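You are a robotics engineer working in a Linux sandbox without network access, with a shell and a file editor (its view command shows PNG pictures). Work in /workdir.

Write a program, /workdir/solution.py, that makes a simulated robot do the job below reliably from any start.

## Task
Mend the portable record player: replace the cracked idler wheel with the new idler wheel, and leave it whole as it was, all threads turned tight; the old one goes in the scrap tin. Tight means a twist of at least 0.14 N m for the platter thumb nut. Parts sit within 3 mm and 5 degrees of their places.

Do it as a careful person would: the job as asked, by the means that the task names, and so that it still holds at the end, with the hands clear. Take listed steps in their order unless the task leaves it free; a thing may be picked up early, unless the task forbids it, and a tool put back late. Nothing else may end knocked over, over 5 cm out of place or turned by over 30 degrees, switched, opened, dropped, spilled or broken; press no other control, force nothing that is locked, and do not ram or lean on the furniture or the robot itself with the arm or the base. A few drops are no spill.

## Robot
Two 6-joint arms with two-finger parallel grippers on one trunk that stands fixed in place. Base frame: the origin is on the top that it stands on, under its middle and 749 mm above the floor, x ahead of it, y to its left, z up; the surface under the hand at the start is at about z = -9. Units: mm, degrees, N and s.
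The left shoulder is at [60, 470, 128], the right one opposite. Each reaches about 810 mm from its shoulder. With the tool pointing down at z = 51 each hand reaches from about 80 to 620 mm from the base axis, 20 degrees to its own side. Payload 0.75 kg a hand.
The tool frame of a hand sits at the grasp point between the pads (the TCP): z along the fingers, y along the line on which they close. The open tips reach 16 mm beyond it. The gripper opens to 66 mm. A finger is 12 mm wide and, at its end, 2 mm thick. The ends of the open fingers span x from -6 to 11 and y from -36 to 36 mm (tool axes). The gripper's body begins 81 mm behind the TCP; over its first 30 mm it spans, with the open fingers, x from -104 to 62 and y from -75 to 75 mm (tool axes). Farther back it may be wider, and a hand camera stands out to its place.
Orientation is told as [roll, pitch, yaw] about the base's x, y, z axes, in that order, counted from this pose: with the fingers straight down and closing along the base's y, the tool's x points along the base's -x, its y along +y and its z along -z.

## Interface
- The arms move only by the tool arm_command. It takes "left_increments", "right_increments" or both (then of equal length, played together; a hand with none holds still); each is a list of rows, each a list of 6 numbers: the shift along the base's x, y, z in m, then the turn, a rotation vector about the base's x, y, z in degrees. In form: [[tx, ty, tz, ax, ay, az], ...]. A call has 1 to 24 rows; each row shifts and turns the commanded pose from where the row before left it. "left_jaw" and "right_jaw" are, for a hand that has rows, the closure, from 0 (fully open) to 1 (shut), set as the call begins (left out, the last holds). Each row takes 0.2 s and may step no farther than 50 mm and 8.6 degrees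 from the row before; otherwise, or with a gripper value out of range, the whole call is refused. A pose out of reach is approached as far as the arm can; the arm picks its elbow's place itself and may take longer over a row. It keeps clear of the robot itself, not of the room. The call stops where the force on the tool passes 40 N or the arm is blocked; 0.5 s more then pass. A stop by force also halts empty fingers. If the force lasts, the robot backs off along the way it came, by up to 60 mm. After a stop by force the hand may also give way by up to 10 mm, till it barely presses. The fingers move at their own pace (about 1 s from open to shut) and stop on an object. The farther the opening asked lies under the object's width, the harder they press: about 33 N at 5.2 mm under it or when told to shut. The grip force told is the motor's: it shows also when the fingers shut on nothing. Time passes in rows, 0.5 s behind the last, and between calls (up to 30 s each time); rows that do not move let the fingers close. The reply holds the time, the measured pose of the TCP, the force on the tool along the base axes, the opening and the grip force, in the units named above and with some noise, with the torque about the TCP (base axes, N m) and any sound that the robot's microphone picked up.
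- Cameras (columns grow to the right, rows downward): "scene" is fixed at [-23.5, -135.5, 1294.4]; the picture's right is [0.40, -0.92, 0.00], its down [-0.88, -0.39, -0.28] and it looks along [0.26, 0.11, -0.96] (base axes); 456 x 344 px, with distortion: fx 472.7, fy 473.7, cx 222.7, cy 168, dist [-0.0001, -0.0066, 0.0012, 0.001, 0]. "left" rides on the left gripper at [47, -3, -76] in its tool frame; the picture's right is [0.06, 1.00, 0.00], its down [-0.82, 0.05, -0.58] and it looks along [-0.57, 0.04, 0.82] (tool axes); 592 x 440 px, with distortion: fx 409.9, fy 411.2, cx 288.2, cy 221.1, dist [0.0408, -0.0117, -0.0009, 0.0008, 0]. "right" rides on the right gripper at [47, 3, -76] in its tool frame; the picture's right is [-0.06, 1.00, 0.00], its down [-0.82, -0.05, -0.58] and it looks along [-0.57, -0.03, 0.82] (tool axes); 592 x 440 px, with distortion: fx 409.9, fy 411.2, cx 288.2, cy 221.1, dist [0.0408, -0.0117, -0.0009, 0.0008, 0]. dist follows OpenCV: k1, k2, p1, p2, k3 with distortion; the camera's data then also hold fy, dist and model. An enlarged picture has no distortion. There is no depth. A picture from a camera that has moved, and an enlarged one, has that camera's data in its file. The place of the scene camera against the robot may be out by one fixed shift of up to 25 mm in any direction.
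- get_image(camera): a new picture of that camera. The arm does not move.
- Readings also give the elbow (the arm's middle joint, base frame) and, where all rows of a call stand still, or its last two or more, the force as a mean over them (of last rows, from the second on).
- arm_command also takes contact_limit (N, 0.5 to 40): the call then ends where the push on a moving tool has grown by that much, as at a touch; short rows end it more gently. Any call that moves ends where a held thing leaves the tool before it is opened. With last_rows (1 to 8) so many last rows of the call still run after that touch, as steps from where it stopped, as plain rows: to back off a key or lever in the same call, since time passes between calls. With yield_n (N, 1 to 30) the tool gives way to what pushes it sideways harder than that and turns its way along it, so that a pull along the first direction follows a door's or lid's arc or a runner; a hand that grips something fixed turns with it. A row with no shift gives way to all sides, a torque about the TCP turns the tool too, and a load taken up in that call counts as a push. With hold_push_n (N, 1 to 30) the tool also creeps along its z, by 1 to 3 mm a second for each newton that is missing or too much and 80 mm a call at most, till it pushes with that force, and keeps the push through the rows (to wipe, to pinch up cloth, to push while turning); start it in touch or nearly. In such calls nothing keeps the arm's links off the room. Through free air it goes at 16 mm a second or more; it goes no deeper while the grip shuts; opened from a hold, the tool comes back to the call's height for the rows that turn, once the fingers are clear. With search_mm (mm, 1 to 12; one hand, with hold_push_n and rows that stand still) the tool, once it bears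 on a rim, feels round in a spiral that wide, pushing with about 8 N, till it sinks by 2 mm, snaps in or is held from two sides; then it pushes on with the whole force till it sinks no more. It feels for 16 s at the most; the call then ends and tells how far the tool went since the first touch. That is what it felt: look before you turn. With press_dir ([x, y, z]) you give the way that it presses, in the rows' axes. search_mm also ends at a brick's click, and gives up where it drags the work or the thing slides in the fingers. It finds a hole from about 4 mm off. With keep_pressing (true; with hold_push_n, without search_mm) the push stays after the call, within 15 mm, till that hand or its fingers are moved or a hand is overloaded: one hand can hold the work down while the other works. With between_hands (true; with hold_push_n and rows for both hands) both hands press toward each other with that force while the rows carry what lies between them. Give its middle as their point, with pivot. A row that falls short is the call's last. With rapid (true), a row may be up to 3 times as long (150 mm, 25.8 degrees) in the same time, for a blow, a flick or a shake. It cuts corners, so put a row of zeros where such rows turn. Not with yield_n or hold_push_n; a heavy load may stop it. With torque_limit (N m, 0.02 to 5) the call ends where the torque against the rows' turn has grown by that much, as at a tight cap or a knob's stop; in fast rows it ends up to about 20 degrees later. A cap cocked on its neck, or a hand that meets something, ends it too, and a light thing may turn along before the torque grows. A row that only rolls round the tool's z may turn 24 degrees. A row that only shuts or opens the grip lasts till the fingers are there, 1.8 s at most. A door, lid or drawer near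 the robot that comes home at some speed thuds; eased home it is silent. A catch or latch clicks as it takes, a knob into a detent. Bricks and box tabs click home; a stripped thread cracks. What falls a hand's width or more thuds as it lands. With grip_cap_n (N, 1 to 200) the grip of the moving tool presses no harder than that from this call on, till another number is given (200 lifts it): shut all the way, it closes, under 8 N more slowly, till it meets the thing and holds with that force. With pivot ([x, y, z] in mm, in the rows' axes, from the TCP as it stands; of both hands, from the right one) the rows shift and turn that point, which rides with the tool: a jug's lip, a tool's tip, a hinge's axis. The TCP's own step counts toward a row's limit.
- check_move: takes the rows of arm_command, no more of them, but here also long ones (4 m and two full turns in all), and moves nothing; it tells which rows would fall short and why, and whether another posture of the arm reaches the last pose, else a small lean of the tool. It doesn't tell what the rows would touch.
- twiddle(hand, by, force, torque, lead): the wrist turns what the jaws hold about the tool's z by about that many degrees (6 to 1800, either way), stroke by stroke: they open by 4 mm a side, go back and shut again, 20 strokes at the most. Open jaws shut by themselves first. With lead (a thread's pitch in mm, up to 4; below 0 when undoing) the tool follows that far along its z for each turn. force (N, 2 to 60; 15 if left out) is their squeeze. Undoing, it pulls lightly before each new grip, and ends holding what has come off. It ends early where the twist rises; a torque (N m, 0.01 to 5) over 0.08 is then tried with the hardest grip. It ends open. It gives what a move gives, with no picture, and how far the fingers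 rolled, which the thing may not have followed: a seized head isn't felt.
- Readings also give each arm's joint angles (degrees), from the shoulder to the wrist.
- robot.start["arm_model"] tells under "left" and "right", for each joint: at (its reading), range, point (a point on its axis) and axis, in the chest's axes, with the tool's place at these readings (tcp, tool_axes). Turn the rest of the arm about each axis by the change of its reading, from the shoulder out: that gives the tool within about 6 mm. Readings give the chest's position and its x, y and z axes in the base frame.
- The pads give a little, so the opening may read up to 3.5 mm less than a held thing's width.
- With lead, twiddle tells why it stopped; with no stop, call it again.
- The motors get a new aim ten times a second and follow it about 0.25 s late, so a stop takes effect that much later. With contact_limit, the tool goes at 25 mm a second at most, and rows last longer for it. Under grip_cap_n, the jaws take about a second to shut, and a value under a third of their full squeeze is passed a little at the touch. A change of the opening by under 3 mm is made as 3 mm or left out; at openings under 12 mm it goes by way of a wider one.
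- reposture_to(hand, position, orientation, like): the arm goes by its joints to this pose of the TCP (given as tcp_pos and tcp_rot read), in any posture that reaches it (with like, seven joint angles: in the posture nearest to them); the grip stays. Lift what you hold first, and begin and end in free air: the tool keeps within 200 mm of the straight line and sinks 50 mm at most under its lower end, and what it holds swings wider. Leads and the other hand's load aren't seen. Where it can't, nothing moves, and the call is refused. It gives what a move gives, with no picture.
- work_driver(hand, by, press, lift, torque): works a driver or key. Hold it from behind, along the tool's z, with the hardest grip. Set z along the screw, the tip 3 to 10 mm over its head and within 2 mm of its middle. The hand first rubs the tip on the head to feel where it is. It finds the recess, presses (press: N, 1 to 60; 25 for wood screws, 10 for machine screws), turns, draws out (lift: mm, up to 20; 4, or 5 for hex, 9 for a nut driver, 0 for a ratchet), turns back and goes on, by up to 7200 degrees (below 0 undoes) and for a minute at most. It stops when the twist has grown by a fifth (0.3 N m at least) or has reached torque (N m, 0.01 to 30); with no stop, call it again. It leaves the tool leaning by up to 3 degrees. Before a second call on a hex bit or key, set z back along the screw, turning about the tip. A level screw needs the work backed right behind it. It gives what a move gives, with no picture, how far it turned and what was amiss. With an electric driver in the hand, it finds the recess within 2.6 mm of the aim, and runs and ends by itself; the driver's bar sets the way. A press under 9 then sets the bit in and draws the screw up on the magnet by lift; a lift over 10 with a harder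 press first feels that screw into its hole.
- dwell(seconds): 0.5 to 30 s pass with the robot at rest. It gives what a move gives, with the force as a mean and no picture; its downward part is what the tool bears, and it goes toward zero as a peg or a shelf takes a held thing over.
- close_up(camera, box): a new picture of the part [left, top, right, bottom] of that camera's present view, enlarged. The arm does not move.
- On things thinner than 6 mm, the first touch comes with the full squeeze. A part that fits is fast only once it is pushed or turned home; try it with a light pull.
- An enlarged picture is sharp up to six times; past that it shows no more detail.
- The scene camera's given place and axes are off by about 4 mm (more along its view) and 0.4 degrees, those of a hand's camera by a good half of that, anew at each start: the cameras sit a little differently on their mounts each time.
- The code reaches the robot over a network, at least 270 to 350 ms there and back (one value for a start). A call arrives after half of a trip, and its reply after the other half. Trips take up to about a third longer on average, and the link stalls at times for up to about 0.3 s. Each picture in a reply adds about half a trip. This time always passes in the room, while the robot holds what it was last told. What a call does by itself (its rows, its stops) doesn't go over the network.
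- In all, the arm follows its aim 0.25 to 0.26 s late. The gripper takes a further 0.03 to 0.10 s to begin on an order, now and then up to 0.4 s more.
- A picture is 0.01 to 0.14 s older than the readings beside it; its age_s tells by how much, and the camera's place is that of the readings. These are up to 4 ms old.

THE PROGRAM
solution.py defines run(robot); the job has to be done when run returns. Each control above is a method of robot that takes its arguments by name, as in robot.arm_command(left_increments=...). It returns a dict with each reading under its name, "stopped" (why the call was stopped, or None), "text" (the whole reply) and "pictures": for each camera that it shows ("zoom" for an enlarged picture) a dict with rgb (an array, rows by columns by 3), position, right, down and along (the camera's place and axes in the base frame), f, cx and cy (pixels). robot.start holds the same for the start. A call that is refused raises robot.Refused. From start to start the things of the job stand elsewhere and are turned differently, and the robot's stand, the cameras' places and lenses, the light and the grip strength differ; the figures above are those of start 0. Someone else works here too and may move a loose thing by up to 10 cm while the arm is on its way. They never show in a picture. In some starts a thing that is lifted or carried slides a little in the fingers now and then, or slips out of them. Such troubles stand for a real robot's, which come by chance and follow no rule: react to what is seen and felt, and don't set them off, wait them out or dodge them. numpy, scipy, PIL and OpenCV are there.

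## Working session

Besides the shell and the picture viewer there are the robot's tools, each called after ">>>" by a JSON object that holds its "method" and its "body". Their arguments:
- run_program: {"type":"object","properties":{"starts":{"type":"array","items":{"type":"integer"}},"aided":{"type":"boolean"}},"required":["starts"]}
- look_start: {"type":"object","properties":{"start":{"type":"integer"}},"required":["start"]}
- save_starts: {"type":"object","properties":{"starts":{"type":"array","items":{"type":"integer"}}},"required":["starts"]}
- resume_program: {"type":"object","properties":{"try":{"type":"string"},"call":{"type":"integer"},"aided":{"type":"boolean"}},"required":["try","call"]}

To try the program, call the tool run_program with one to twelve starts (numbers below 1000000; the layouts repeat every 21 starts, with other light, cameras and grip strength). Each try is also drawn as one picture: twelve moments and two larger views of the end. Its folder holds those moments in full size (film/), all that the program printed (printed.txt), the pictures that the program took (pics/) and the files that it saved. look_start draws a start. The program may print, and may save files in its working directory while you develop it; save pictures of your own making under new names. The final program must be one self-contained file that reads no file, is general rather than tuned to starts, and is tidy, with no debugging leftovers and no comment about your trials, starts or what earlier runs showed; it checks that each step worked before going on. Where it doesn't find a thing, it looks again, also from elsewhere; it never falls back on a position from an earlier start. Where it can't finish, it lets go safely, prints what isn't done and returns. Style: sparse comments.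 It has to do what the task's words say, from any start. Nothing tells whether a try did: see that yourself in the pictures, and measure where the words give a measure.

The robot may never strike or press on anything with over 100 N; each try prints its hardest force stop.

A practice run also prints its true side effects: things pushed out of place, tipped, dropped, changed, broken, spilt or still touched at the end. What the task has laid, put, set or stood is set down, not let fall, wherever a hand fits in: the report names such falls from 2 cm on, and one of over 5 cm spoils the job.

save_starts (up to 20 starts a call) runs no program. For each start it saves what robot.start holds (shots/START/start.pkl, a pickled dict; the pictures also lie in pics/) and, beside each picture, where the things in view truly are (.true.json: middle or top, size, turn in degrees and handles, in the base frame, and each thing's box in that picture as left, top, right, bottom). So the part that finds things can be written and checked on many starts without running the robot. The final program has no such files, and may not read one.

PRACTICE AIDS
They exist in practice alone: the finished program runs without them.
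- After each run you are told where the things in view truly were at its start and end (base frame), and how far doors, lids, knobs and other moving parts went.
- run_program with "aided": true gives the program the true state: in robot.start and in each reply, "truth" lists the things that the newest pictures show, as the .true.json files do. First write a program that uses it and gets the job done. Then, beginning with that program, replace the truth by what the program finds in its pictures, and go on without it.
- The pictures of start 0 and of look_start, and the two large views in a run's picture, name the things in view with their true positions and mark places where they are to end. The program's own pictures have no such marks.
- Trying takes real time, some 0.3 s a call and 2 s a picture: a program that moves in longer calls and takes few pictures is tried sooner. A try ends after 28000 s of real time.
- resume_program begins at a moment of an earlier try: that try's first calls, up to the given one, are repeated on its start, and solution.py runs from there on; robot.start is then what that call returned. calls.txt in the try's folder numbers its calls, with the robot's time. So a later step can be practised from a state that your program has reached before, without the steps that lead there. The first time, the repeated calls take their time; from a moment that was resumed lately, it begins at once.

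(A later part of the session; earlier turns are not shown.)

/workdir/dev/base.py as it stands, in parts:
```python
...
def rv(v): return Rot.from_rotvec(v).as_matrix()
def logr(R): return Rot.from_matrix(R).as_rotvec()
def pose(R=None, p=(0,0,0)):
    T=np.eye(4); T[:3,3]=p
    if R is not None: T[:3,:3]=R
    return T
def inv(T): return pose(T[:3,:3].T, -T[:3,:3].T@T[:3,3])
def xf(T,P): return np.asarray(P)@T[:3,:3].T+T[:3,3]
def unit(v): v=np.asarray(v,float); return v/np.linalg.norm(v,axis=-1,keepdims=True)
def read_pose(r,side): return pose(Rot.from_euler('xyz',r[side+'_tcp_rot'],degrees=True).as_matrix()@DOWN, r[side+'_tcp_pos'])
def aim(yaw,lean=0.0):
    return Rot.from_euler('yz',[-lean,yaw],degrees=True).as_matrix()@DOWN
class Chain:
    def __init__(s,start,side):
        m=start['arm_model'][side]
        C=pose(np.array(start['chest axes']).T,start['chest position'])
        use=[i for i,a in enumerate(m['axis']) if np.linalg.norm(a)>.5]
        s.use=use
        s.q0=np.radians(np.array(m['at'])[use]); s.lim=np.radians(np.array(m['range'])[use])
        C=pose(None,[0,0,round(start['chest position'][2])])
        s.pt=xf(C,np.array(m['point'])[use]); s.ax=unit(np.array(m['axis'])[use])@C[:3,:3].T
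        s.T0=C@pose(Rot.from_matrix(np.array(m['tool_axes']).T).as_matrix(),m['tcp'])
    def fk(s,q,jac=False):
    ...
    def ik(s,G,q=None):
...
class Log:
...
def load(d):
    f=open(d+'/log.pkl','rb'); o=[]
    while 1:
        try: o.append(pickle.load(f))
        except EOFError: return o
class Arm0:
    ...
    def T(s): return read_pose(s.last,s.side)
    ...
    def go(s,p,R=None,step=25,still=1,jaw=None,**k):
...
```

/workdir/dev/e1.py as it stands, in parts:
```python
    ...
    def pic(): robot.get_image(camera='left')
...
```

View /workdir/pics/m.png

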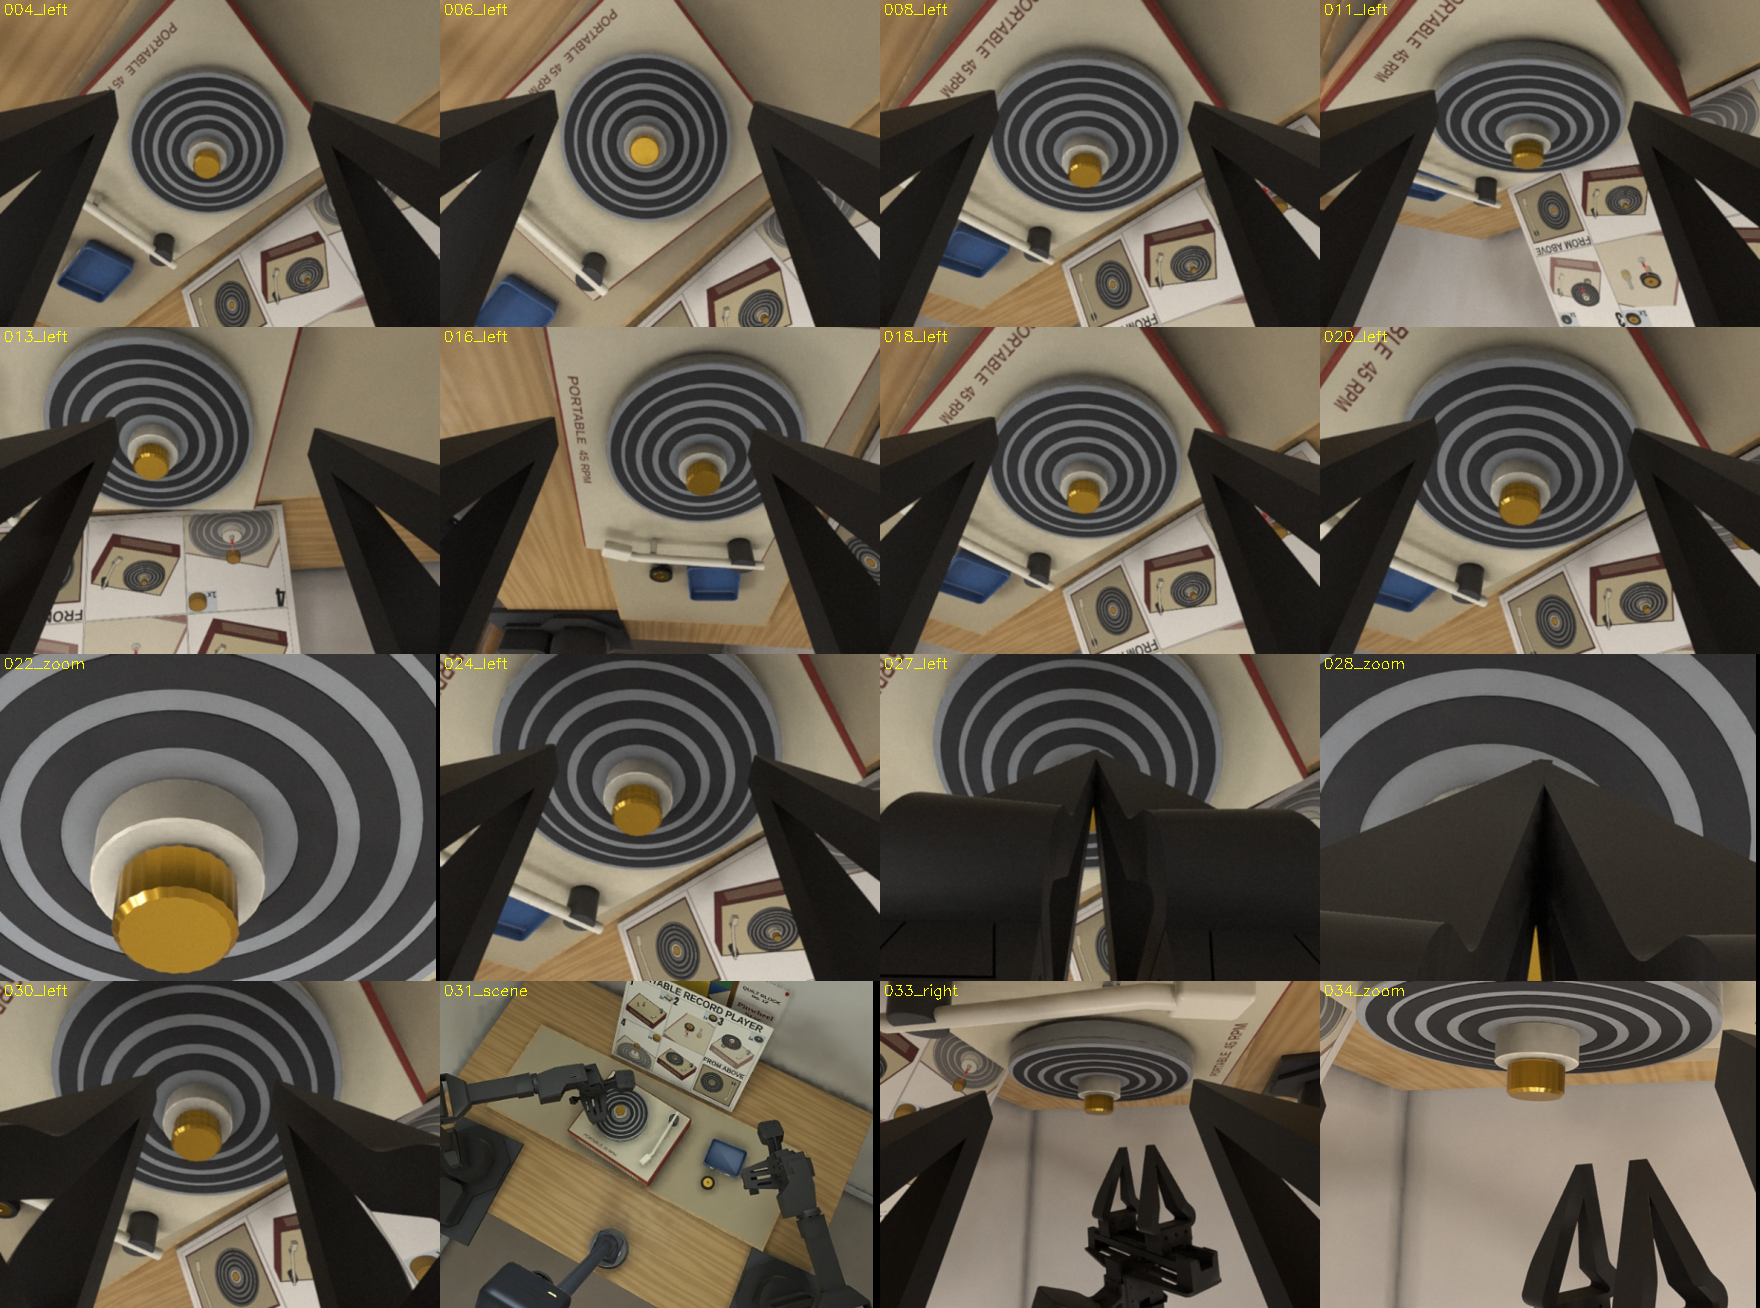

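```bash
cd /workdir/dev; cat > vis.py <<'E'
from scipy.ndimage import map_coordinates, gaussian_filter1d
class View:
    def __init__(s,pic):
        s.rgb=np.asarray(pic['rgb']).astype(np.float32)
        s.gray=s.rgb.mean(2)
        s.K=np.array([[pic['f'],0,pic['cx']],[0,pic.get('fy',pic['f']),pic['cy']],[0,0,1.0]])
        s.dist=np.array(pic.get('dist',np.zeros(5)),float)
        s.T=pose(Rot.from_matrix(np.array([pic['right'],pic['down'],pic['along']]).T).as_matrix(),pic['position'])
        s.h,s.w=s.gray.shape
    def proj(s,P):
        P=np.asarray(P,float); z=np.maximum(P[...,2],1.0)
        x,y=P[...,0]/z,P[...,1]/z; k1,k2,p1,p2,k3=s.dist
        r=np.minimum(x*x+y*y,1.5); g=1+r*(k1+r*(k2+r*k3))
        return np.stack([s.K[0,0]*(x*g+2*p1*x*y+p2*(r+2*x*x))+s.K[0,2],s.K[1,1]*(y*g+p1*(r+2*y*y)+2*p2*x*y)+s.K[1,2]],-1)
    def rays(s,uv):
        n=cv2.undistortPoints(np.asarray(uv,float).reshape(-1,1,2),s.K,s.dist).reshape(-1,2)
        return np.c_[n,np.ones(len(n))]
    def at(s,img,uv):
        uv=uv.astype(np.float32)
        return cv2.remap(img,uv[...,0],uv[...,1],cv2.INTER_LINEAR,borderMode=cv2.BORDER_REPLICATE)
def edges(v,img,uv,n,pol,rng,sig=1.0):
    t=np.arange(-rng-3,rng+3.01,.5)
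    pr=v.at(img,uv[:,None]+n[:,None]*t[None,:,None])
    g=gaussian_filter1d(pr,sig*2,axis=1,order=1)*2
    g=np.linalg.norm(g,axis=2) if g.ndim==3 else np.where(pol[:,None]==0,np.abs(g),g*pol[:,None])
    k=np.argmax(g[:,5:-5],1)+5; i=np.arange(len(k))
    a,b,c=g[i,k-1],g[i,k],g[i,k+1]
    ok=(b>=a)&(b>=c)&(uv[:,0]>3)&(uv[:,1]>3)&(uv[:,0]<v.w-4)&(uv[:,1]<v.h-4)
    return t[k]+.25*(a-c)/np.minimum(a-2*b+c,-1e-6)*ok, b*ok
def circle(r,z,n=72):
    a=np.arange(n)*2*np.pi/n; N=np.c_[np.cos(a),np.sin(a),0*a]
    return N*r+[0,0,z],N,np.cross([0,0,1],N)
def normals(v,T,P,N,Tn):
    uv=v.proj(xf(T,P)); t=unit(v.proj(xf(T,P+.1*Tn))-uv); n=np.c_[t[:,1],-t[:,0]]
    sc=np.sum((v.proj(xf(T,P+.1*N))-uv)*n,1)*10
    return uv,n*np.sign(sc)[:,None],np.abs(sc)
def bump(T,x): return T@pose(rv(x[3:6]),x[:3])
E
cat > a1.py <<'E'
exec(open('base.py').read()); exec(open('vis.py').read())
from scipy.optimize import least_squares
lg=load('../runs/005_start0')
V=[View(r['pictures']['left']) for n,k,r in lg if n=='get_image' and k['camera']=='left']
v=V[1]
m=(cv2.GaussianBlur(v.gray,(0,0),.7)<80).astype(np.uint8)
cs,_=cv2.findContours(m,cv2.RETR_LIST,cv2.CHAIN_APPROX_NONE)
for c in cs:
    if len(c)>100: print(len(c),np.round(np.hstack(cv2.fitEllipse(c)),1))
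print(v.proj(xf(inv(v.T),[348,122,82])), xf(inv(v.T),[348,122,82]))
print(v.gray[186,160:285].round().astype(int))
for n,k,r in lg:
    if n=='close_up': print(k,{a:b for a,b in r['pictures']['zoom'].items() if a!='rgb'},r['pictures']['zoom']['rgb'].shape, r['text'])
print(lg[3][2]['text'],lg[4][2]['text'])
E
python3 a1.py
```

```text
183 [432.6 422.4  28.2  38.1  45.5]
319 [432.  419.4  46.3  58.7  46.3]
134 [394.6 381.2  10.4  45.6  63.6]
162 [124.5 390.9  18.4 103.3 121.6]
281 [402.5 393.2  52.2 110.2  51.9]
106 [207.8 358.   30.4  42.5 164.5]
150 [267.4 207.2  71.   92.   37.6]
217 [275.8 192.9  76.4  77.4 100.9]
288 [276.5 192.1 101.  102.8 107.5]
333 [276.  191.7 116.9 118.8 104.7]
402 [276.5 190.3 140.6 143.  106.5]
448 [276.  189.8 157.  159.7 105.3]
516 [276.5 188.1 180.5 183.5 103.8]
546 [276.  187.8 191.5 194.7 108.2]
614 [276.6 185.7 215.  218.3 105.3]
1933 [418.4 257.8 332.9 436.4 154.3]
1297 [ 82.2 235.2 161.6 422.5  18.5]
[285.37367691 173.91635642] [ -1.9285135  -32.04114234 279.46804117]
[145 140 136 133 133 130 115  78  53  48  49  50  51  50  47  49  50  48
  52  68 100 121 126 123 102  64  46  50  51  51  50  52  52  50  50  49
  53  86 119 127 126 127 126 122 105  70  46  47  47  46  48  48  44  45
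  46  47  50  72 102 114 116 118 118 115 110  83  52  43  44  45  47  46
  47  45  45  45  42  51  76  98 104 102  97  95  95  93  89  86  88 106
 130 138 137 134 131 128 123 118 115 110  96  83  76  75  83  87  88  89
  94 106 117 129 130 128 132 134 133 130 127 118 108  96  85  78  78]
{'camera': 'left', 'box': [188, 120, 388, 270]} {'position': array([261.1, 225.8, 233.3]), 'right': array([ 0.734 ,  0.6786, -0.0285]), 'down': array([ 0.4759, -0.4839,  0.7344]), 'along': array([ 0.4846, -0.5525, -0.6781]), 'f': 1216.3, 'cx': 296.6, 'cy': 298.7, 'age_s': 0.037} (444, 592, 3) 2.97 times; it has an f, cx and cy of its own
{'camera': 'left', 'box': [188, 80, 388, 230]} {'position': array([279.3, 203. , 222.9]), 'right': array([ 0.7327,  0.68  , -0.0305]), 'down': array([ 0.4833, -0.4881,  0.7268]), 'along': array([ 0.4792, -0.5473, -0.6862]), 'f': 1216.3, 'cx': 296.6, 'cy': 416.2, 'age_s': 0.033} (444, 592, 3) 2.97 times; it has an f, cx and cy of its own
{'camera': 'right', 'box': [148, 100, 444, 320]} {'position': array([ 250.2, -133.8,  168.9]), 'right': array([-0.8941,  0.4436,  0.0606]), 'down': array([0.0899, 0.0454, 0.9949]), 'along': array([ 0.4387,  0.895 , -0.0804]), 'f': 824.1, 'cx': 280.8, 'cy': 243.8, 'age_s': 0.018} (444, 592, 3) 2.01 times; it has an f, cx and cy of its own
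taken t: 7.4
left_tcp_pos: [324.2, 151.7, 270.9]
left_tcp_rot: [-1.0, 15.9, -50.3]
left_ft_force: [-15.7, 19.8, -23.3]
left_ft_torque: [-2.84, -2.31, 0.01]
left_opening: 66.0
left_grip_force: 0.0
left_joint angles: [49.9, 25.3, 0.0, 47.5, 1.1, 123.2, 0.1]
left_elbow: [177.1, 331.1, 374.0]
left hand out of reach, approached as far as the arm can: row 4 (row 4: joint 5 at its end (1 is at the shoulder); short by 19.0 mm and 6.0 degrees)
right_tcp_pos: [280.7, -300.1, 251.6]
right_tcp_rot: [0.7, 0.9, 29.9]
right_ft_force: [8.4, 7.1, 6.6]
right_ft_torque: [-0.2, 0.09, -0.03]
right_opening: 66.0
right_grip_force: 0.1
right_joint angles: [37.0, -14.6, 0.0, 101.1, 0.9, 94.3, 7.2]
right_elbow: [45.9, -481.0, 433.1]
left joints allow a turn about the tool's z of: [170.0, -170.0]
chest position: [0.1, -0.0, 128.0]
chest axes: [[1.0, 0.0, 0.0], [0.0, 1.0, 0.0], [0.0, 0.0, 1.0]]
```

```bash
cd /workdir/dev; cat > a1.py <<'E'
exec(open('base.py').read()); exec(open('vis.py').read())
from scipy.optimize import least_squares
np.set_printoptions(precision=2,suppress=True,linewidth=200)
lg=load('../runs/005_start0')
V=[View(r['pictures'][list(r['pictures'])[0]]) for n,k,r in lg if n in('get_image',) and k['camera']=='left']
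rad=np.array([26.5,35.3,40.6,49,54.6,63,67,75.8,80]); pol=np.array([-1,1]*4+[0])
def model(rad):
    C=[circle(r,0) for r in rad]
    return [np.vstack([c[i] for c in C]) for i in range(3)]+[np.repeat(pol[:len(rad)],72)]
def coarse(v,T):
    P,N,Tn,p=model(rad[:8]); best=(-1e9,)
    g=cv2.GaussianBlur(v.gray,(0,0),1)
    for dx in range(-24,25,2):
      for dy in range(-24,25,2):
        for dz in (-8,0,8):
            U=pose(None,[dx,dy,dz])@T
            s=np.clip((v.at(g,v.proj(xf(U,P+2.2*N))[None])-v.at(g,v.proj(xf(U,P-2.2*N))[None]))[0]*p,-40,40).sum()
            if s>best[0]: best=(s,U)
    return best[1]
for v in V:
    T=coarse(v,inv(v.T)@pose(None,[348,122,82]))
    P,N,Tn,p=model(rad)
    r=rad.copy()
    for rng in (4,3,2,2):
        P,N,Tn,p=model(r)
        uv,n,sc=normals(v,T,P,N,Tn); d,g=edges(v,v.gray,uv,n,p,rng); q=uv+d[:,None]*n; ok=g>4
        def res(x):
            rr=r+np.r_[x[5:13],0]
            return np.sum((v.proj(xf(bump(T,np.r_[x[:5],0]),model(rr)[0]))-q)*n,1)[ok]
        s=least_squares(res,np.zeros(13),loss='cauchy',f_scale=rng*.15); T=bump(T,np.r_[s.x[:5],0]); r=r+np.r_[s.x[5:],0]
    W=v.T@T
    print(r,np.median(np.abs(s.fun)).round(2),ok.sum(),W[:3,3],np.degrees(W[:2,2]))
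E
python3 a1.py
```

```text
[28.54 37.86 43.29 52.59 58.05 67.29 70.74 80.   80.  ] 0.06 643 [360.93  99.86  74.01] [-1.99  3.12]
[27.35 36.22 41.49 50.36 55.62 64.47 67.72 76.61 80.  ] 0.06 595 [353.71 106.49  77.98] [-2.57  2.55]
[27.04 36.02 41.05 50.01 55.07 64.   67.11 76.04 80.  ] 0.08 586 [352.94 108.77  90.69] [-1.48  3.58]
[28.43 37.9  43.11 52.6  57.83 67.31 70.55 80.   80.  ] 0.11 590 [359.84 101.56  90.9 ] [-0.65  4.4 ]
[26.98 35.93 40.94 49.89 54.94 63.84 66.95 75.85 80.  ] 0.08 514 [347.8  107.17  88.21] [-1.14  4.28]
[27.08 36.07 41.1  50.1  55.12 64.09 67.21 76.15 80.  ] 0.08 533 [355.87 109.22  87.82] [-1.68  2.55]
[27.08 36.05 41.12 50.08 55.15 64.06 67.2  76.14 80.  ] 0.08 580 [353.28 108.39  90.33] [-1.47  3.57]
[26.1  34.84 39.66 48.37 53.19 61.89 64.82 73.53 80.  ] 0.08 533 [347.58 113.53  93.98] [-1.37  3.67]
[27.1  36.16 41.14 50.23 55.21 64.26 67.27 76.33 80.  ] 0.09 514 [349.15 108.77  86.7 ] [-1.38  3.61]
[27.21 36.27 41.3  50.37 55.39 64.46 67.49 76.53 80.  ] 0.08 303 [349.33 108.46  86.44] [-1.41  3.62]
[27.03 36.12 41.07 50.13 55.11 64.14 67.14 76.19 80.  ] 0.1 428 [349.24 108.8   86.91] [-1.41  3.63]
```

```bash
cd /workdir/dev; cat > e2.py <<'E'
def run(robot):
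    robot=Log(robot)
    A={s:Arm0(robot,s) for s in('left','right')}
    for a in A.values(): a.show=lambda *a:0
    tr={t['name']:t for t in robot.start['truth']}
    c=np.array(tr['platter thumb nut']['centre'])
    rng=np.random.default_rng(1)
    for side,other,sg in(('left','right',1),('right','left',-1)):
        A[other].go([300,-sg*400,220],aim(sg*20))
        L=A[side]; ch=Chain(robot.start,side)
        def pic(): robot.get_image(camera=side)
        yaw=np.degrees(np.arctan2(c[1]-sg*470,c[0]-60)); u=unit([c[0]-60,c[1]-sg*470,0])
        k=0
        while k<16:
            p=np.array([rng.uniform(220,400),sg*rng.uniform(20,330),rng.uniform(165,260)])
            d=c-[0,0,25]-p
            if d[1]*sg>-20: continue
            yw=np.degrees(np.arctan2(d[1],d[0]))+rng.uniform(-8,8); ln=np.degrees(np.arctan2(np.hypot(*d[:2]),-d[2]))-rng.uniform(20,35)
            if ln>30: continue
            G=pose(aim(yw,ln),p); q=ch.ik(G)
            if q is None or np.degrees(q[2])<35 or np.degrees(q[4])>118: continue
            L.go(p,G[:3,:3]); pic(); k+=1
        p=c+[0,0,45]-u*45
        L.go(p+[0,0,30]-u*20,aim(yaw,4)); pic(); L.go(p); pic()
        w=np.cross([0,0,1],u)
        for ax in (u,w,np.array([0,0,1.])):
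            for s in (3,3,3,-3,-3,-3):
                p=p+ax*s; L.go(p,still=0); pic()
        for dy in (20,40,20,0,-20,0):
            L.go(p,aim(yaw,4)@rv([0,0,np.radians(dy)])); pic()
        L.go(p+[0,0,40]-u*40)
E
cat base.py e2.py > ../solution.py
```

```text
(no output)
```

>>> {"method": "run_program", "body": {"starts": [10,3], "aided": true}}

```text
start 10: the program ran to its end; ended at 198 s after 172 calls; force stops 0; side effects: none; picture: runs/006_start10/film.png
truly, at the start (base frame, mm): portable record player middle [356.0, -40.0, 61.0], turned -81.0 degrees; new idler wheel middle [314.0, -231.0, 19.0], turned -89.0 degrees; turntable platter middle [358.0, -4.0, 90.0], turned -81.0 degrees; platter thumb nut middle [358.0, -4.0, 113.0], turned -81.0 degrees; phono scrap top [451.0, -266.0, 11.0], turned -88.0 degrees; record player project board middle [365.0, 11.0, 9.0], turned -88.0 degrees; scrap tin middle [451.0, -266.0, 18.0], turned -88.0 degrees; record player leaflet middle [641.0, 43.0, 131.0], turned -88.0 degrees
truly, at the end (base frame, mm): portable record player middle [356.0, -40.0, 61.0], turned -81.0 degrees; turntable platter middle [358.0, -4.0, 90.0], turned -81.0 degrees; platter thumb nut middle [358.0, -4.0, 113.0], turned -81.0 degrees; phono scrap top [451.0, -266.0, 11.0], turned -88.0 degrees; record player project board middle [365.0, 11.0, 9.0], turned -88.0 degrees; scrap tin middle [451.0, -266.0, 18.0], turned -88.0 degrees; record player leaflet middle [641.0, 43.0, 131.0], turned -88.0 degrees

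start 3: the program ran to its end; ended at 190 s after 172 calls; force stops 0; side effects: none; picture: runs/006_start3/film.png
truly, at the start (base frame, mm): portable record player middle [350.0, 43.0, 62.0], turned -93.0 degrees; new idler wheel middle [296.0, -293.0, 20.0], turned -90.0 degrees; turntable platter middle [361.0, 77.0, 91.0], turned -93.0 degrees; platter thumb nut middle [361.0, 77.0, 114.0], turned -93.0 degrees; phono scrap top [432.0, -329.0, 12.0], turned -88.0 degrees; record player project board middle [349.0, -52.0, 10.0], turned -88.0 degrees; scrap tin middle [432.0, -329.0, 19.0], turned -88.0 degrees; record player leaflet middle [634.0, 32.0, 132.0], turned -87.0 degrees
truly, at the end (base frame, mm): portable record player middle [350.0, 43.0, 62.0], turned -93.0 degrees; new idler wheel middle [296.0, -293.0, 20.0], turned -90.0 degrees; turntable platter middle [361.0, 77.0, 91.0], turned -93.0 degrees; platter thumb nut middle [361.0, 77.0, 114.0], turned -93.0 degrees; phono scrap top [432.0, -329.0, 12.0], turned -88.0 degrees; record player project board middle [349.0, -52.0, 10.0], turned -88.0 degrees; record player leaflet middle [634.0, 32.0, 132.0], turned -87.0 degrees; scrap tin middle [432.0, -329.0, 19.0], turned -88.0 degrees
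```

```bash
cd /workdir/dev; cat >> vis.py <<'E'
from scipy.optimize import least_squares
RAD=np.array([27,36,41,50,55,64,67,76.]); POL=np.array([-1,1]*4)
def ringmodel():
    C=[circle(r,0) for r in RAD]
    return [np.vstack([c[i] for c in C]) for i in range(3)]+[np.repeat(POL,72)]
def fit_rings(v,T,span=36):
    P,N,Tn,p=ringmodel(); best=(-1e9,)
    g=cv2.GaussianBlur(v.gray,(0,0),1)
    if span:
        a=np.arange(-span,span+1,2); D=np.stack(np.meshgrid(a,a,[-12,0,12]),-1).reshape(-1,1,3)
        s=np.clip((v.at(g,v.proj(xf(T,P+2.2*N)[::3]+D))-v.at(g,v.proj(xf(T,P-2.2*N)[::3]+D)))*p[::3],-40,40).sum(1)
        T=pose(None,D[s.argmax(),0])@T
    for rng in (4,3,3,2,2,1.5):
        uv,n,sc=normals(v,T,P,N,Tn); d,g=edges(v,v.gray,uv,n,p,rng,.7); q=uv+d[:,None]*n; ok=g>4
        res=lambda x:(np.sum((v.proj(xf(bump(T,np.r_[x[:5],0]),P))-q)*n,1)+x[5]*p)[ok]
        s=least_squares(res,np.zeros(6),loss='cauchy',f_scale=rng*.15); T=bump(T,np.r_[s.x[:5],0])
    return T,(np.abs(s.fun)<.4).sum()
E
cat > a2.py <<'E'
exec(open('base.py').read()); exec(open('vis.py').read())
import sys
np.set_printoptions(precision=2,suppress=True,linewidth=200)
out={}
for d in ('006_start10','007_start3'):
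  lg=load('../runs/'+d); st=lg[0][2]
  c=np.array([t for t in st['truth'] if t['name']=='turntable platter'][0]['centre'])
  for side in ('left','right'):
    ch=Chain(st,side); cmd=read_pose(st,side); o=[]
    for n,k,r in lg:
        if n=='arm_command' and side+'_increments' in k:
            for row in k[side+'_increments']:
                cmd=pose(rv(np.radians(row[3:]))@cmd[:3,:3],cmd[:3,3]+np.array(row[:3])*1000)
            last=r
            if 'out of reach' in r['text']: print('REACH')
        if n=='get_image' and k['camera']==side:
            v=View(r['pictures'][side]); T,cnt=fit_rings(v,inv(v.T)@pose(None,c))
            W=v.T@T; M=read_pose(last,side); q=ch.ik(M); qc=ch.ik(cmd)
            o.append((q,qc,M,v.T,T,cnt,c,last))
            if d[2]=='6' and side=='left': print(cnt,np.degrees(q).round(0),np.degrees(qc-q),W[:3,3]-c,np.degrees(W[:2,2]),(inv(M)@v.T)[:3,3])
    out[d,side]=o
pickle.dump(out,open('a2.pkl','wb')); print(r.keys(), [x for x in lg if x[0]=='get_image'][0][2]['text'])
E
python3 a2.py
```

```text
520 [60. 15. 77. -0. 77.  6.] [ 0.42 -1.39  0.33 -1.17 -0.66  0.51] [ -7.21 -17.75   8.91] [1.42 4.18] [ 46.58  -3.4  -75.64]
529 [ 49.  17.  70.   5.  87. -32.] [ 0.45 -0.08  0.74 -1.09 -1.57  0.07] [ -6.95 -18.94  12.86] [0.71 4.29] [ 46.47  -3.46 -75.75]
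490 [ 33.   2. 100.  26.  69. -68.] [ 0.39 -1.97  1.72 -0.41 -2.59 -0.29] [  5.05 -14.    21.78] [-0.77  3.88] [ 46.41  -3.06 -75.79]
525 [ 58.  27.  52.   1. 101.  10.] [ 0.58  0.83 -0.85 -1.09  0.27  0.26] [ -8.37 -20.27   6.46] [1.43 4.28] [ 46.6   -3.57 -75.6 ]
522 [ 42.  -4.  95.  14.  76. -41.] [ 0.8  -1.7   1.6  -1.39 -2.25  0.48] [ -2.5  -19.68  21.05] [0.05 4.26] [ 46.65  -3.47 -75.53]
513 [ 65.  28.  49.  -1. 102.  52.] [ 0.12  1.26 -1.24 -0.2   0.35  0.34] [ -8.2  -20.19   2.77] [1.81 4.23] [ 46.71  -3.87 -75.75]
508 [62. 11. 77. -2. 85. 21.] [ 0.17 -1.28  0.59 -0.81 -0.57 -0.02] [ -9.15 -20.06   7.88] [1.65 4.21] [ 46.55  -3.37 -75.44]
520 [ 57. -15. 104.   2.  69.  -2.] [ 0.86 -0.83  1.15 -1.53 -1.53  1.4 ] [ -8.94 -21.99  18.24] [1.04 4.18] [ 46.42  -3.9  -75.7 ]
500 [ 55. -28. 115.   1.  69.  -0.] [ 0.89 -0.74  1.75 -1.67 -1.55  1.59] [ -9.32 -22.82  22.56] [0.85 4.24] [ 46.61  -3.19 -75.43]
560 [ 52.  22.  57.   2. 101. -31.] [ 0.82 -0.14  1.34 -1.44 -1.97  0.05] [ -9.66 -20.89  10.3 ] [0.97 4.22] [ 46.43  -3.44 -75.83]
521 [ 51.  21.  68.   8.  85. -37.] [ 0.56 -2.15  1.32 -1.12 -2.2   0.24] [ -6.61 -17.22  11.43] [0.78 4.24] [ 47.08  -3.61 -75.82]
537 [60. 24. 56.  1. 99. 16.] [ 0.46  1.16 -0.88 -0.88 -0.01  0.28] [ -8.67 -20.89   6.2 ] [1.58 4.29] [ 46.27  -3.52 -75.93]
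539 [ 45.   7.  80.   9.  86. -36.] [ 0.5  -1.94  1.63 -1.33 -2.2   0.29] [ -5.53 -21.01  17.26] [0.34 4.33] [ 46.39  -3.09 -75.61]
480 [ 68.  14.  79. -10.  76.  47.] [ 0.32  1.5  -1.28 -0.71  0.45  0.76] [ -8.94 -16.77   4.2 ] [2.08 3.97] [ 46.66  -3.26 -75.71]
497 [64. 12. 86. -7. 66. 24.] [ 0.2  -1.12  0.32 -0.72 -0.62  0.41] [ -7.48 -16.04   7.7 ] [1.72 4.04] [ 46.28  -3.54 -75.72]
518 [ 47. -14. 102.   7.  74. -17.] [ 0.91 -1.12  1.31 -1.41 -1.2   1.16] [ -5.59 -22.35  21.71] [0.41 4.32] [ 46.36  -3.75 -75.51]
513 [57. 24. 64.  1. 88. -1.] [ 0.73  1.1  -1.24 -1.23  0.22  0.52] [ -7.49 -17.98   7.53] [1.34 4.29] [ 46.58  -3.48 -75.87]
486 [57. 29. 61.  1. 86. -0.] [ 0.56  1.09 -1.14 -1.22 -0.45  0.4 ] [ -6.57 -15.84   6.37] [1.35 4.29] [ 46.46  -3.57 -75.82]
492 [57. 30. 60.  1. 86. -0.] [ 0.55  1.08 -1.13 -1.22  0.04  0.39] [ -6.41 -15.76   6.15] [1.37 4.27] [ 46.42  -3.55 -75.56]
493 [57. 30. 59.  1. 87. -0.] [ 0.55  1.16 -1.29 -1.22  0.13  0.38] [ -6.32 -15.91   6.06] [1.38 4.29] [ 46.14  -3.49 -75.65]
489 [57. 31. 58.  1. 87. -0.] [ 0.55  1.26 -1.51 -1.22  0.24  0.36] [ -6.21 -15.74   5.87] [1.37 4.27] [ 46.03  -3.32 -75.74]
489 [57. 31. 58.  1. 87. -0.] [ 0.54  0.35 -0.51 -1.22 -0.25  0.36] [ -6.15 -15.68   6.07] [1.39 4.29] [ 46.46  -3.37 -75.61]
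477 [57. 31. 59.  1. 87. -0.] [ 0.55 -0.53 -0.18 -1.22 -0.4   0.37] [ -6.05 -15.09   5.94] [1.37 4.28] [ 47.17  -3.5  -74.12]
465 [57. 31. 61.  1. 86. -0.] [ 0.55 -1.22 -0.46 -1.21 -0.13  0.39] [ -5.96 -14.54   6.09] [1.35 4.32] [ 46.76  -3.61 -75.19]
466 [57. 31. 61.  1. 86. -0.] [ 0.27 -1.25 -0.56 -1.19 -0.1   0.11] [ -5.83 -14.57   6.21] [1.35 4.33] [ 46.62  -3.42 -75.8 ]
456 [57. 31. 61.  1. 86. -1.] [ 0.41 -1.16 -0.71 -1.19 -0.05  0.25] [ -5.62 -14.61   6.04] [1.34 4.31] [ 46.16  -3.6  -75.38]
451 [56. 31. 61.  1. 86. -1.] [ 0.37 -1.2  -0.63 -1.17 -0.09  0.11] [ -5.68 -14.46   6.23] [1.29 4.33] [ 46.64  -3.33 -75.41]
454 [57. 31. 61.  1. 86. -1.] [ 0.6  -1.18 -0.68 -1.19 -0.07  0.45] [ -5.67 -14.55   6.49] [1.29 4.34] [ 46.4   -3.44 -75.7 ]
459 [57. 31. 61.  1. 86. -1.] [ 0.7  -1.21 -0.64 -1.21 -0.06  0.54] [ -5.74 -14.47   6.33] [1.33 4.33] [ 46.53  -3.47 -75.8 ]
466 [57. 31. 61.  1. 86. -1.] [ 0.65 -1.21 -0.6  -1.22 -0.1   0.49] [ -5.71 -14.49   6.3 ] [1.33 4.32] [ 46.48  -3.39 -75.8 ]
465 [57. 31. 61.  1. 86. -0.] [ 0.6  -1.17 -1.06 -1.21  0.11  0.44] [ -5.92 -14.55   6.1 ] [1.34 4.3 ] [ 46.52  -3.41 -75.73]
472 [57. 31. 60.  1. 87. -0.] [ 0.54 -1.23 -0.82 -1.21 -0.16  0.36] [ -6.02 -15.18   6.17] [1.37 4.3 ] [ 46.36  -3.71 -75.73]
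477 [57. 31. 60.  1. 88. -0.] [ 0.52 -1.09 -0.92 -1.21  0.    0.33] [ -6.18 -15.14   6.12] [1.38 4.29] [ 46.3   -3.47 -75.81]
480 [57. 31. 59.  1. 88. -0.] [ 0.52 -1.13 -0.25 -1.21 -0.53  0.33] [ -6.09 -15.28   6.19] [1.37 4.29] [ 46.26  -3.41 -75.69]
476 [57. 31. 60.  1. 87. -0.] [ 0.52 -1.11  0.12 -1.21 -0.62  0.34] [ -6.09 -15.17   6.16] [1.34 4.31] [ 46.24  -3.42 -75.65]
467 [57. 31. 61.  1. 86. -0.] [ 0.52 -1.17 -0.47 -1.21 -0.26  0.36] [ -6.08 -14.69   6.12] [1.34 4.31] [ 46.42  -3.66 -75.69]
468 [ 57.  31.  61.   1.  87. -20.] [ 0.55 -1.23 -0.21 -1.48 -0.87  0.38] [ -7.39 -14.62   6.01] [1.36 4.22] [ 46.46  -3.65 -75.71]
458 [ 57.  31.  59.   1.  88. -40.] [ 0.58 -1.17  0.88 -1.41 -1.89  0.27] [ -8.73 -14.43   5.9 ] [1.31 4.13] [ 46.35  -3.44 -75.83]
483 [ 57.  31.  59.   1.  88. -21.] [ 0.54 -1.2   0.96 -1.41 -1.73  0.75] [ -7.47 -14.98   5.96] [1.38 4.21] [ 46.58  -3.31 -75.69]
468 [57. 31. 60.  1. 86. -1.] [ 0.53 -1.26 -0.14 -1.03 -0.31  0.66] [ -5.73 -14.68   6.2 ] [1.35 4.3 ] [ 46.61  -3.25 -75.69]
423 [57. 31. 61.  1. 86. 20.] [ 0.38 -1.04 -0.92 -0.78  0.25  0.41] [ -4.59 -14.2    6.14] [1.36 4.39] [ 46.45  -3.5  -75.82]
465 [57. 31. 61.  1. 86. -1.] [ 0.44 -1.07 -0.56 -1.32 -0.39  0.49] [ -5.86 -14.61   6.2 ] [1.35 4.29] [ 46.71  -3.51 -76.02]Traceback (most recent call last):
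  File "/workdir/dev/a2.py", line 6, in <module>
    lg=load('../runs/'+d); st=lg[0][2]
  File "<string>", line 53, in load
FileNotFoundError: [Errno 2] No such file or directory: '../runs/007_start3/log.pkl'
```

```bash
cd /workdir/dev; sed -i "s/007_start3/006_start3/; s/if d\[2\]=='6' and side=='left'/if 0/" a2.py; python3 a2.py; cat > a3.py <<'E'
exec(open('base.py').read()); exec(open('vis.py').read())
np.set_printoptions(precision=2,suppress=True,linewidth=200)
out=pickle.load(open('a2.pkl','rb'))
for (d,side),o in out.items():
    st=pickle.load(open('../runs/'+d+'/log.pkl','rb'))[2]; ch=Chain(st,side)
    o=[x for x in o if x[5]>300]
    X=np.median([inv(x[2])@x[3] for x in o],0); X=pose(Rot.from_matrix(X[:3,:3]).as_matrix(),X[:3,3])
    print(d,side,len(o),X[:3,3],np.degrees(logr(X[:3,:3])))
    Q=[ch.ik(x[3]@inv(X)) for x in o]
    def lever(q):
        T,J=ch.fk(q,True); return J[2]/500
    Lv=[lever(q) for q in Q]
    def res(p,mode):
        r=[]
        for q,l,x in zip(Q,Lv,o):
            W=ch.fk(q+np.radians(p[:6]+(p[15:21]*l if mode else 0)))@bump(X,np.r_[p[6:9],np.radians(p[9:12])])@x[4]
            r.append(np.r_[W[:3,3]-x[6]-p[12:15],np.degrees(W[:2,2])*6])
        return np.r_[np.ravel(r),p[:6]/3*.3,p[6:9]/2*.3,p[9:12]/.25*.3,p[12:15]/np.array([.3,.3,1.5])*.3,p[15:21]/3*.3]
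    for mode in (0,1):
        s=least_squares(res,np.zeros(21),args=(mode,),loss='soft_l1'); p=s.x
        print(' off',p[:6],'cam',p[6:12],'pos',p[12:15],'sag',p[15:],'rms',s.fun[:5*len(o)].reshape(-1,5).std(0))
E
python3 a3.py
```

```text
REACH
dict_keys(['stopped', 'text', 't', 'left_tcp_pos', 'left_tcp_rot', 'left_ft_force', 'left_ft_torque', 'left_opening', 'left_grip_force', 'left_joint angles', 'left_elbow', 'right_tcp_pos', 'right_tcp_rot', 'right_ft_force', 'right_ft_torque', 'right_opening', 'right_grip_force', 'right_joint angles', 'right_elbow', "right joints allow a turn about the tool's z of", 'chest position', 'chest axes', 'truth', 'pictures']) taken
006_start10 left 42 [ 46.46  -3.47 -75.7 ] [-28.08 -26.54  83.65]
 off [ 0.13  0.41  0.14 -3.13  2.44  0.6 ] cam [ 1.84 -1.45 -3.44 -0.1   0.28  0.16] pos [-0.8   5.83  0.29] sag [0. 0. 0. 0. 0. 0.] rms [0.23 0.18 0.3  0.24 0.11]
 off [ 0.32  1.15 -2.44 -3.16  2.7   0.52] cam [ 1.89 -0.48 -3.54 -0.04  0.27  0.15] pos [-0.71  2.28  0.53] sag [ 0.    0.2  -2.87  0.77  2.46  0.  ] rms [0.24 0.23 0.24 0.22 0.22]
006_start10 right 42 [ 46.74   3.14 -76.47] [-26.77 -28.56  90.25]
 off [-0.9  -0.13 -0.1   1.26  1.87 -0.81] cam [-0.38 -1.37 -1.95  0.04  0.16  0.11] pos [-0.4  -0.71  2.02] sag [0. 0. 0. 0. 0. 0.] rms [0.19 0.13 0.23 0.15 0.2 ]
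 off [-0.9  -0.04 -0.44  1.28  1.93 -0.82] cam [-0.35 -1.38 -1.77  0.01  0.16  0.11] pos [-0.29 -0.48  1.82] sag [ 0.    0.04 -0.42 -0.31  0.5  -0.  ] rms [0.21 0.12 0.22 0.15 0.18]
006_start3 left 42 [ 46.47  -3.44 -75.62] [-28.01 -26.38  83.64]
 off [ 1.86  0.45 -0.51 -3.58 -0.93 -2.76] cam [-0.71  1.24 -1.67 -0.26 -0.13 -0.06] pos [ 0.72 -1.17  1.24] sag [0. 0. 0. 0. 0. 0.] rms [0.14 0.15 0.33 0.11 0.19]
 off [ 1.85  0.01 -0.25 -3.58 -0.93 -2.68] cam [-0.81  0.95 -1.57 -0.3  -0.13 -0.05] pos [ 0.36 -0.49  1.09] sag [ 0.   -0.39  0.2  -0.44 -0.32  0.  ] rms [0.16 0.14 0.31 0.12 0.18]
006_start3 right 42 [ 46.77   3.1  -76.52] [-26.97 -28.52  90.24]
 off [ 0.79 -0.3   0.16 -1.76 -0.97 -1.35] cam [-1.33  1.19 -0.34  0.04  0.29  0.21] pos [0.24 0.47 1.43] sag [0. 0. 0. 0. 0. 0.] rms [0.17 0.15 0.25 0.12 0.18]
 off [ 0.78 -0.45  0.46 -1.71 -0.91 -1.33] cam [-1.3   0.57  0.48 -0.09  0.27  0.19] pos [0.08 0.14 0.52] sag [ 0.   -0.07  0.3  -1.28 -0.44  0.  ] rms [0.17 0.14 0.24 0.09 0.17]
```

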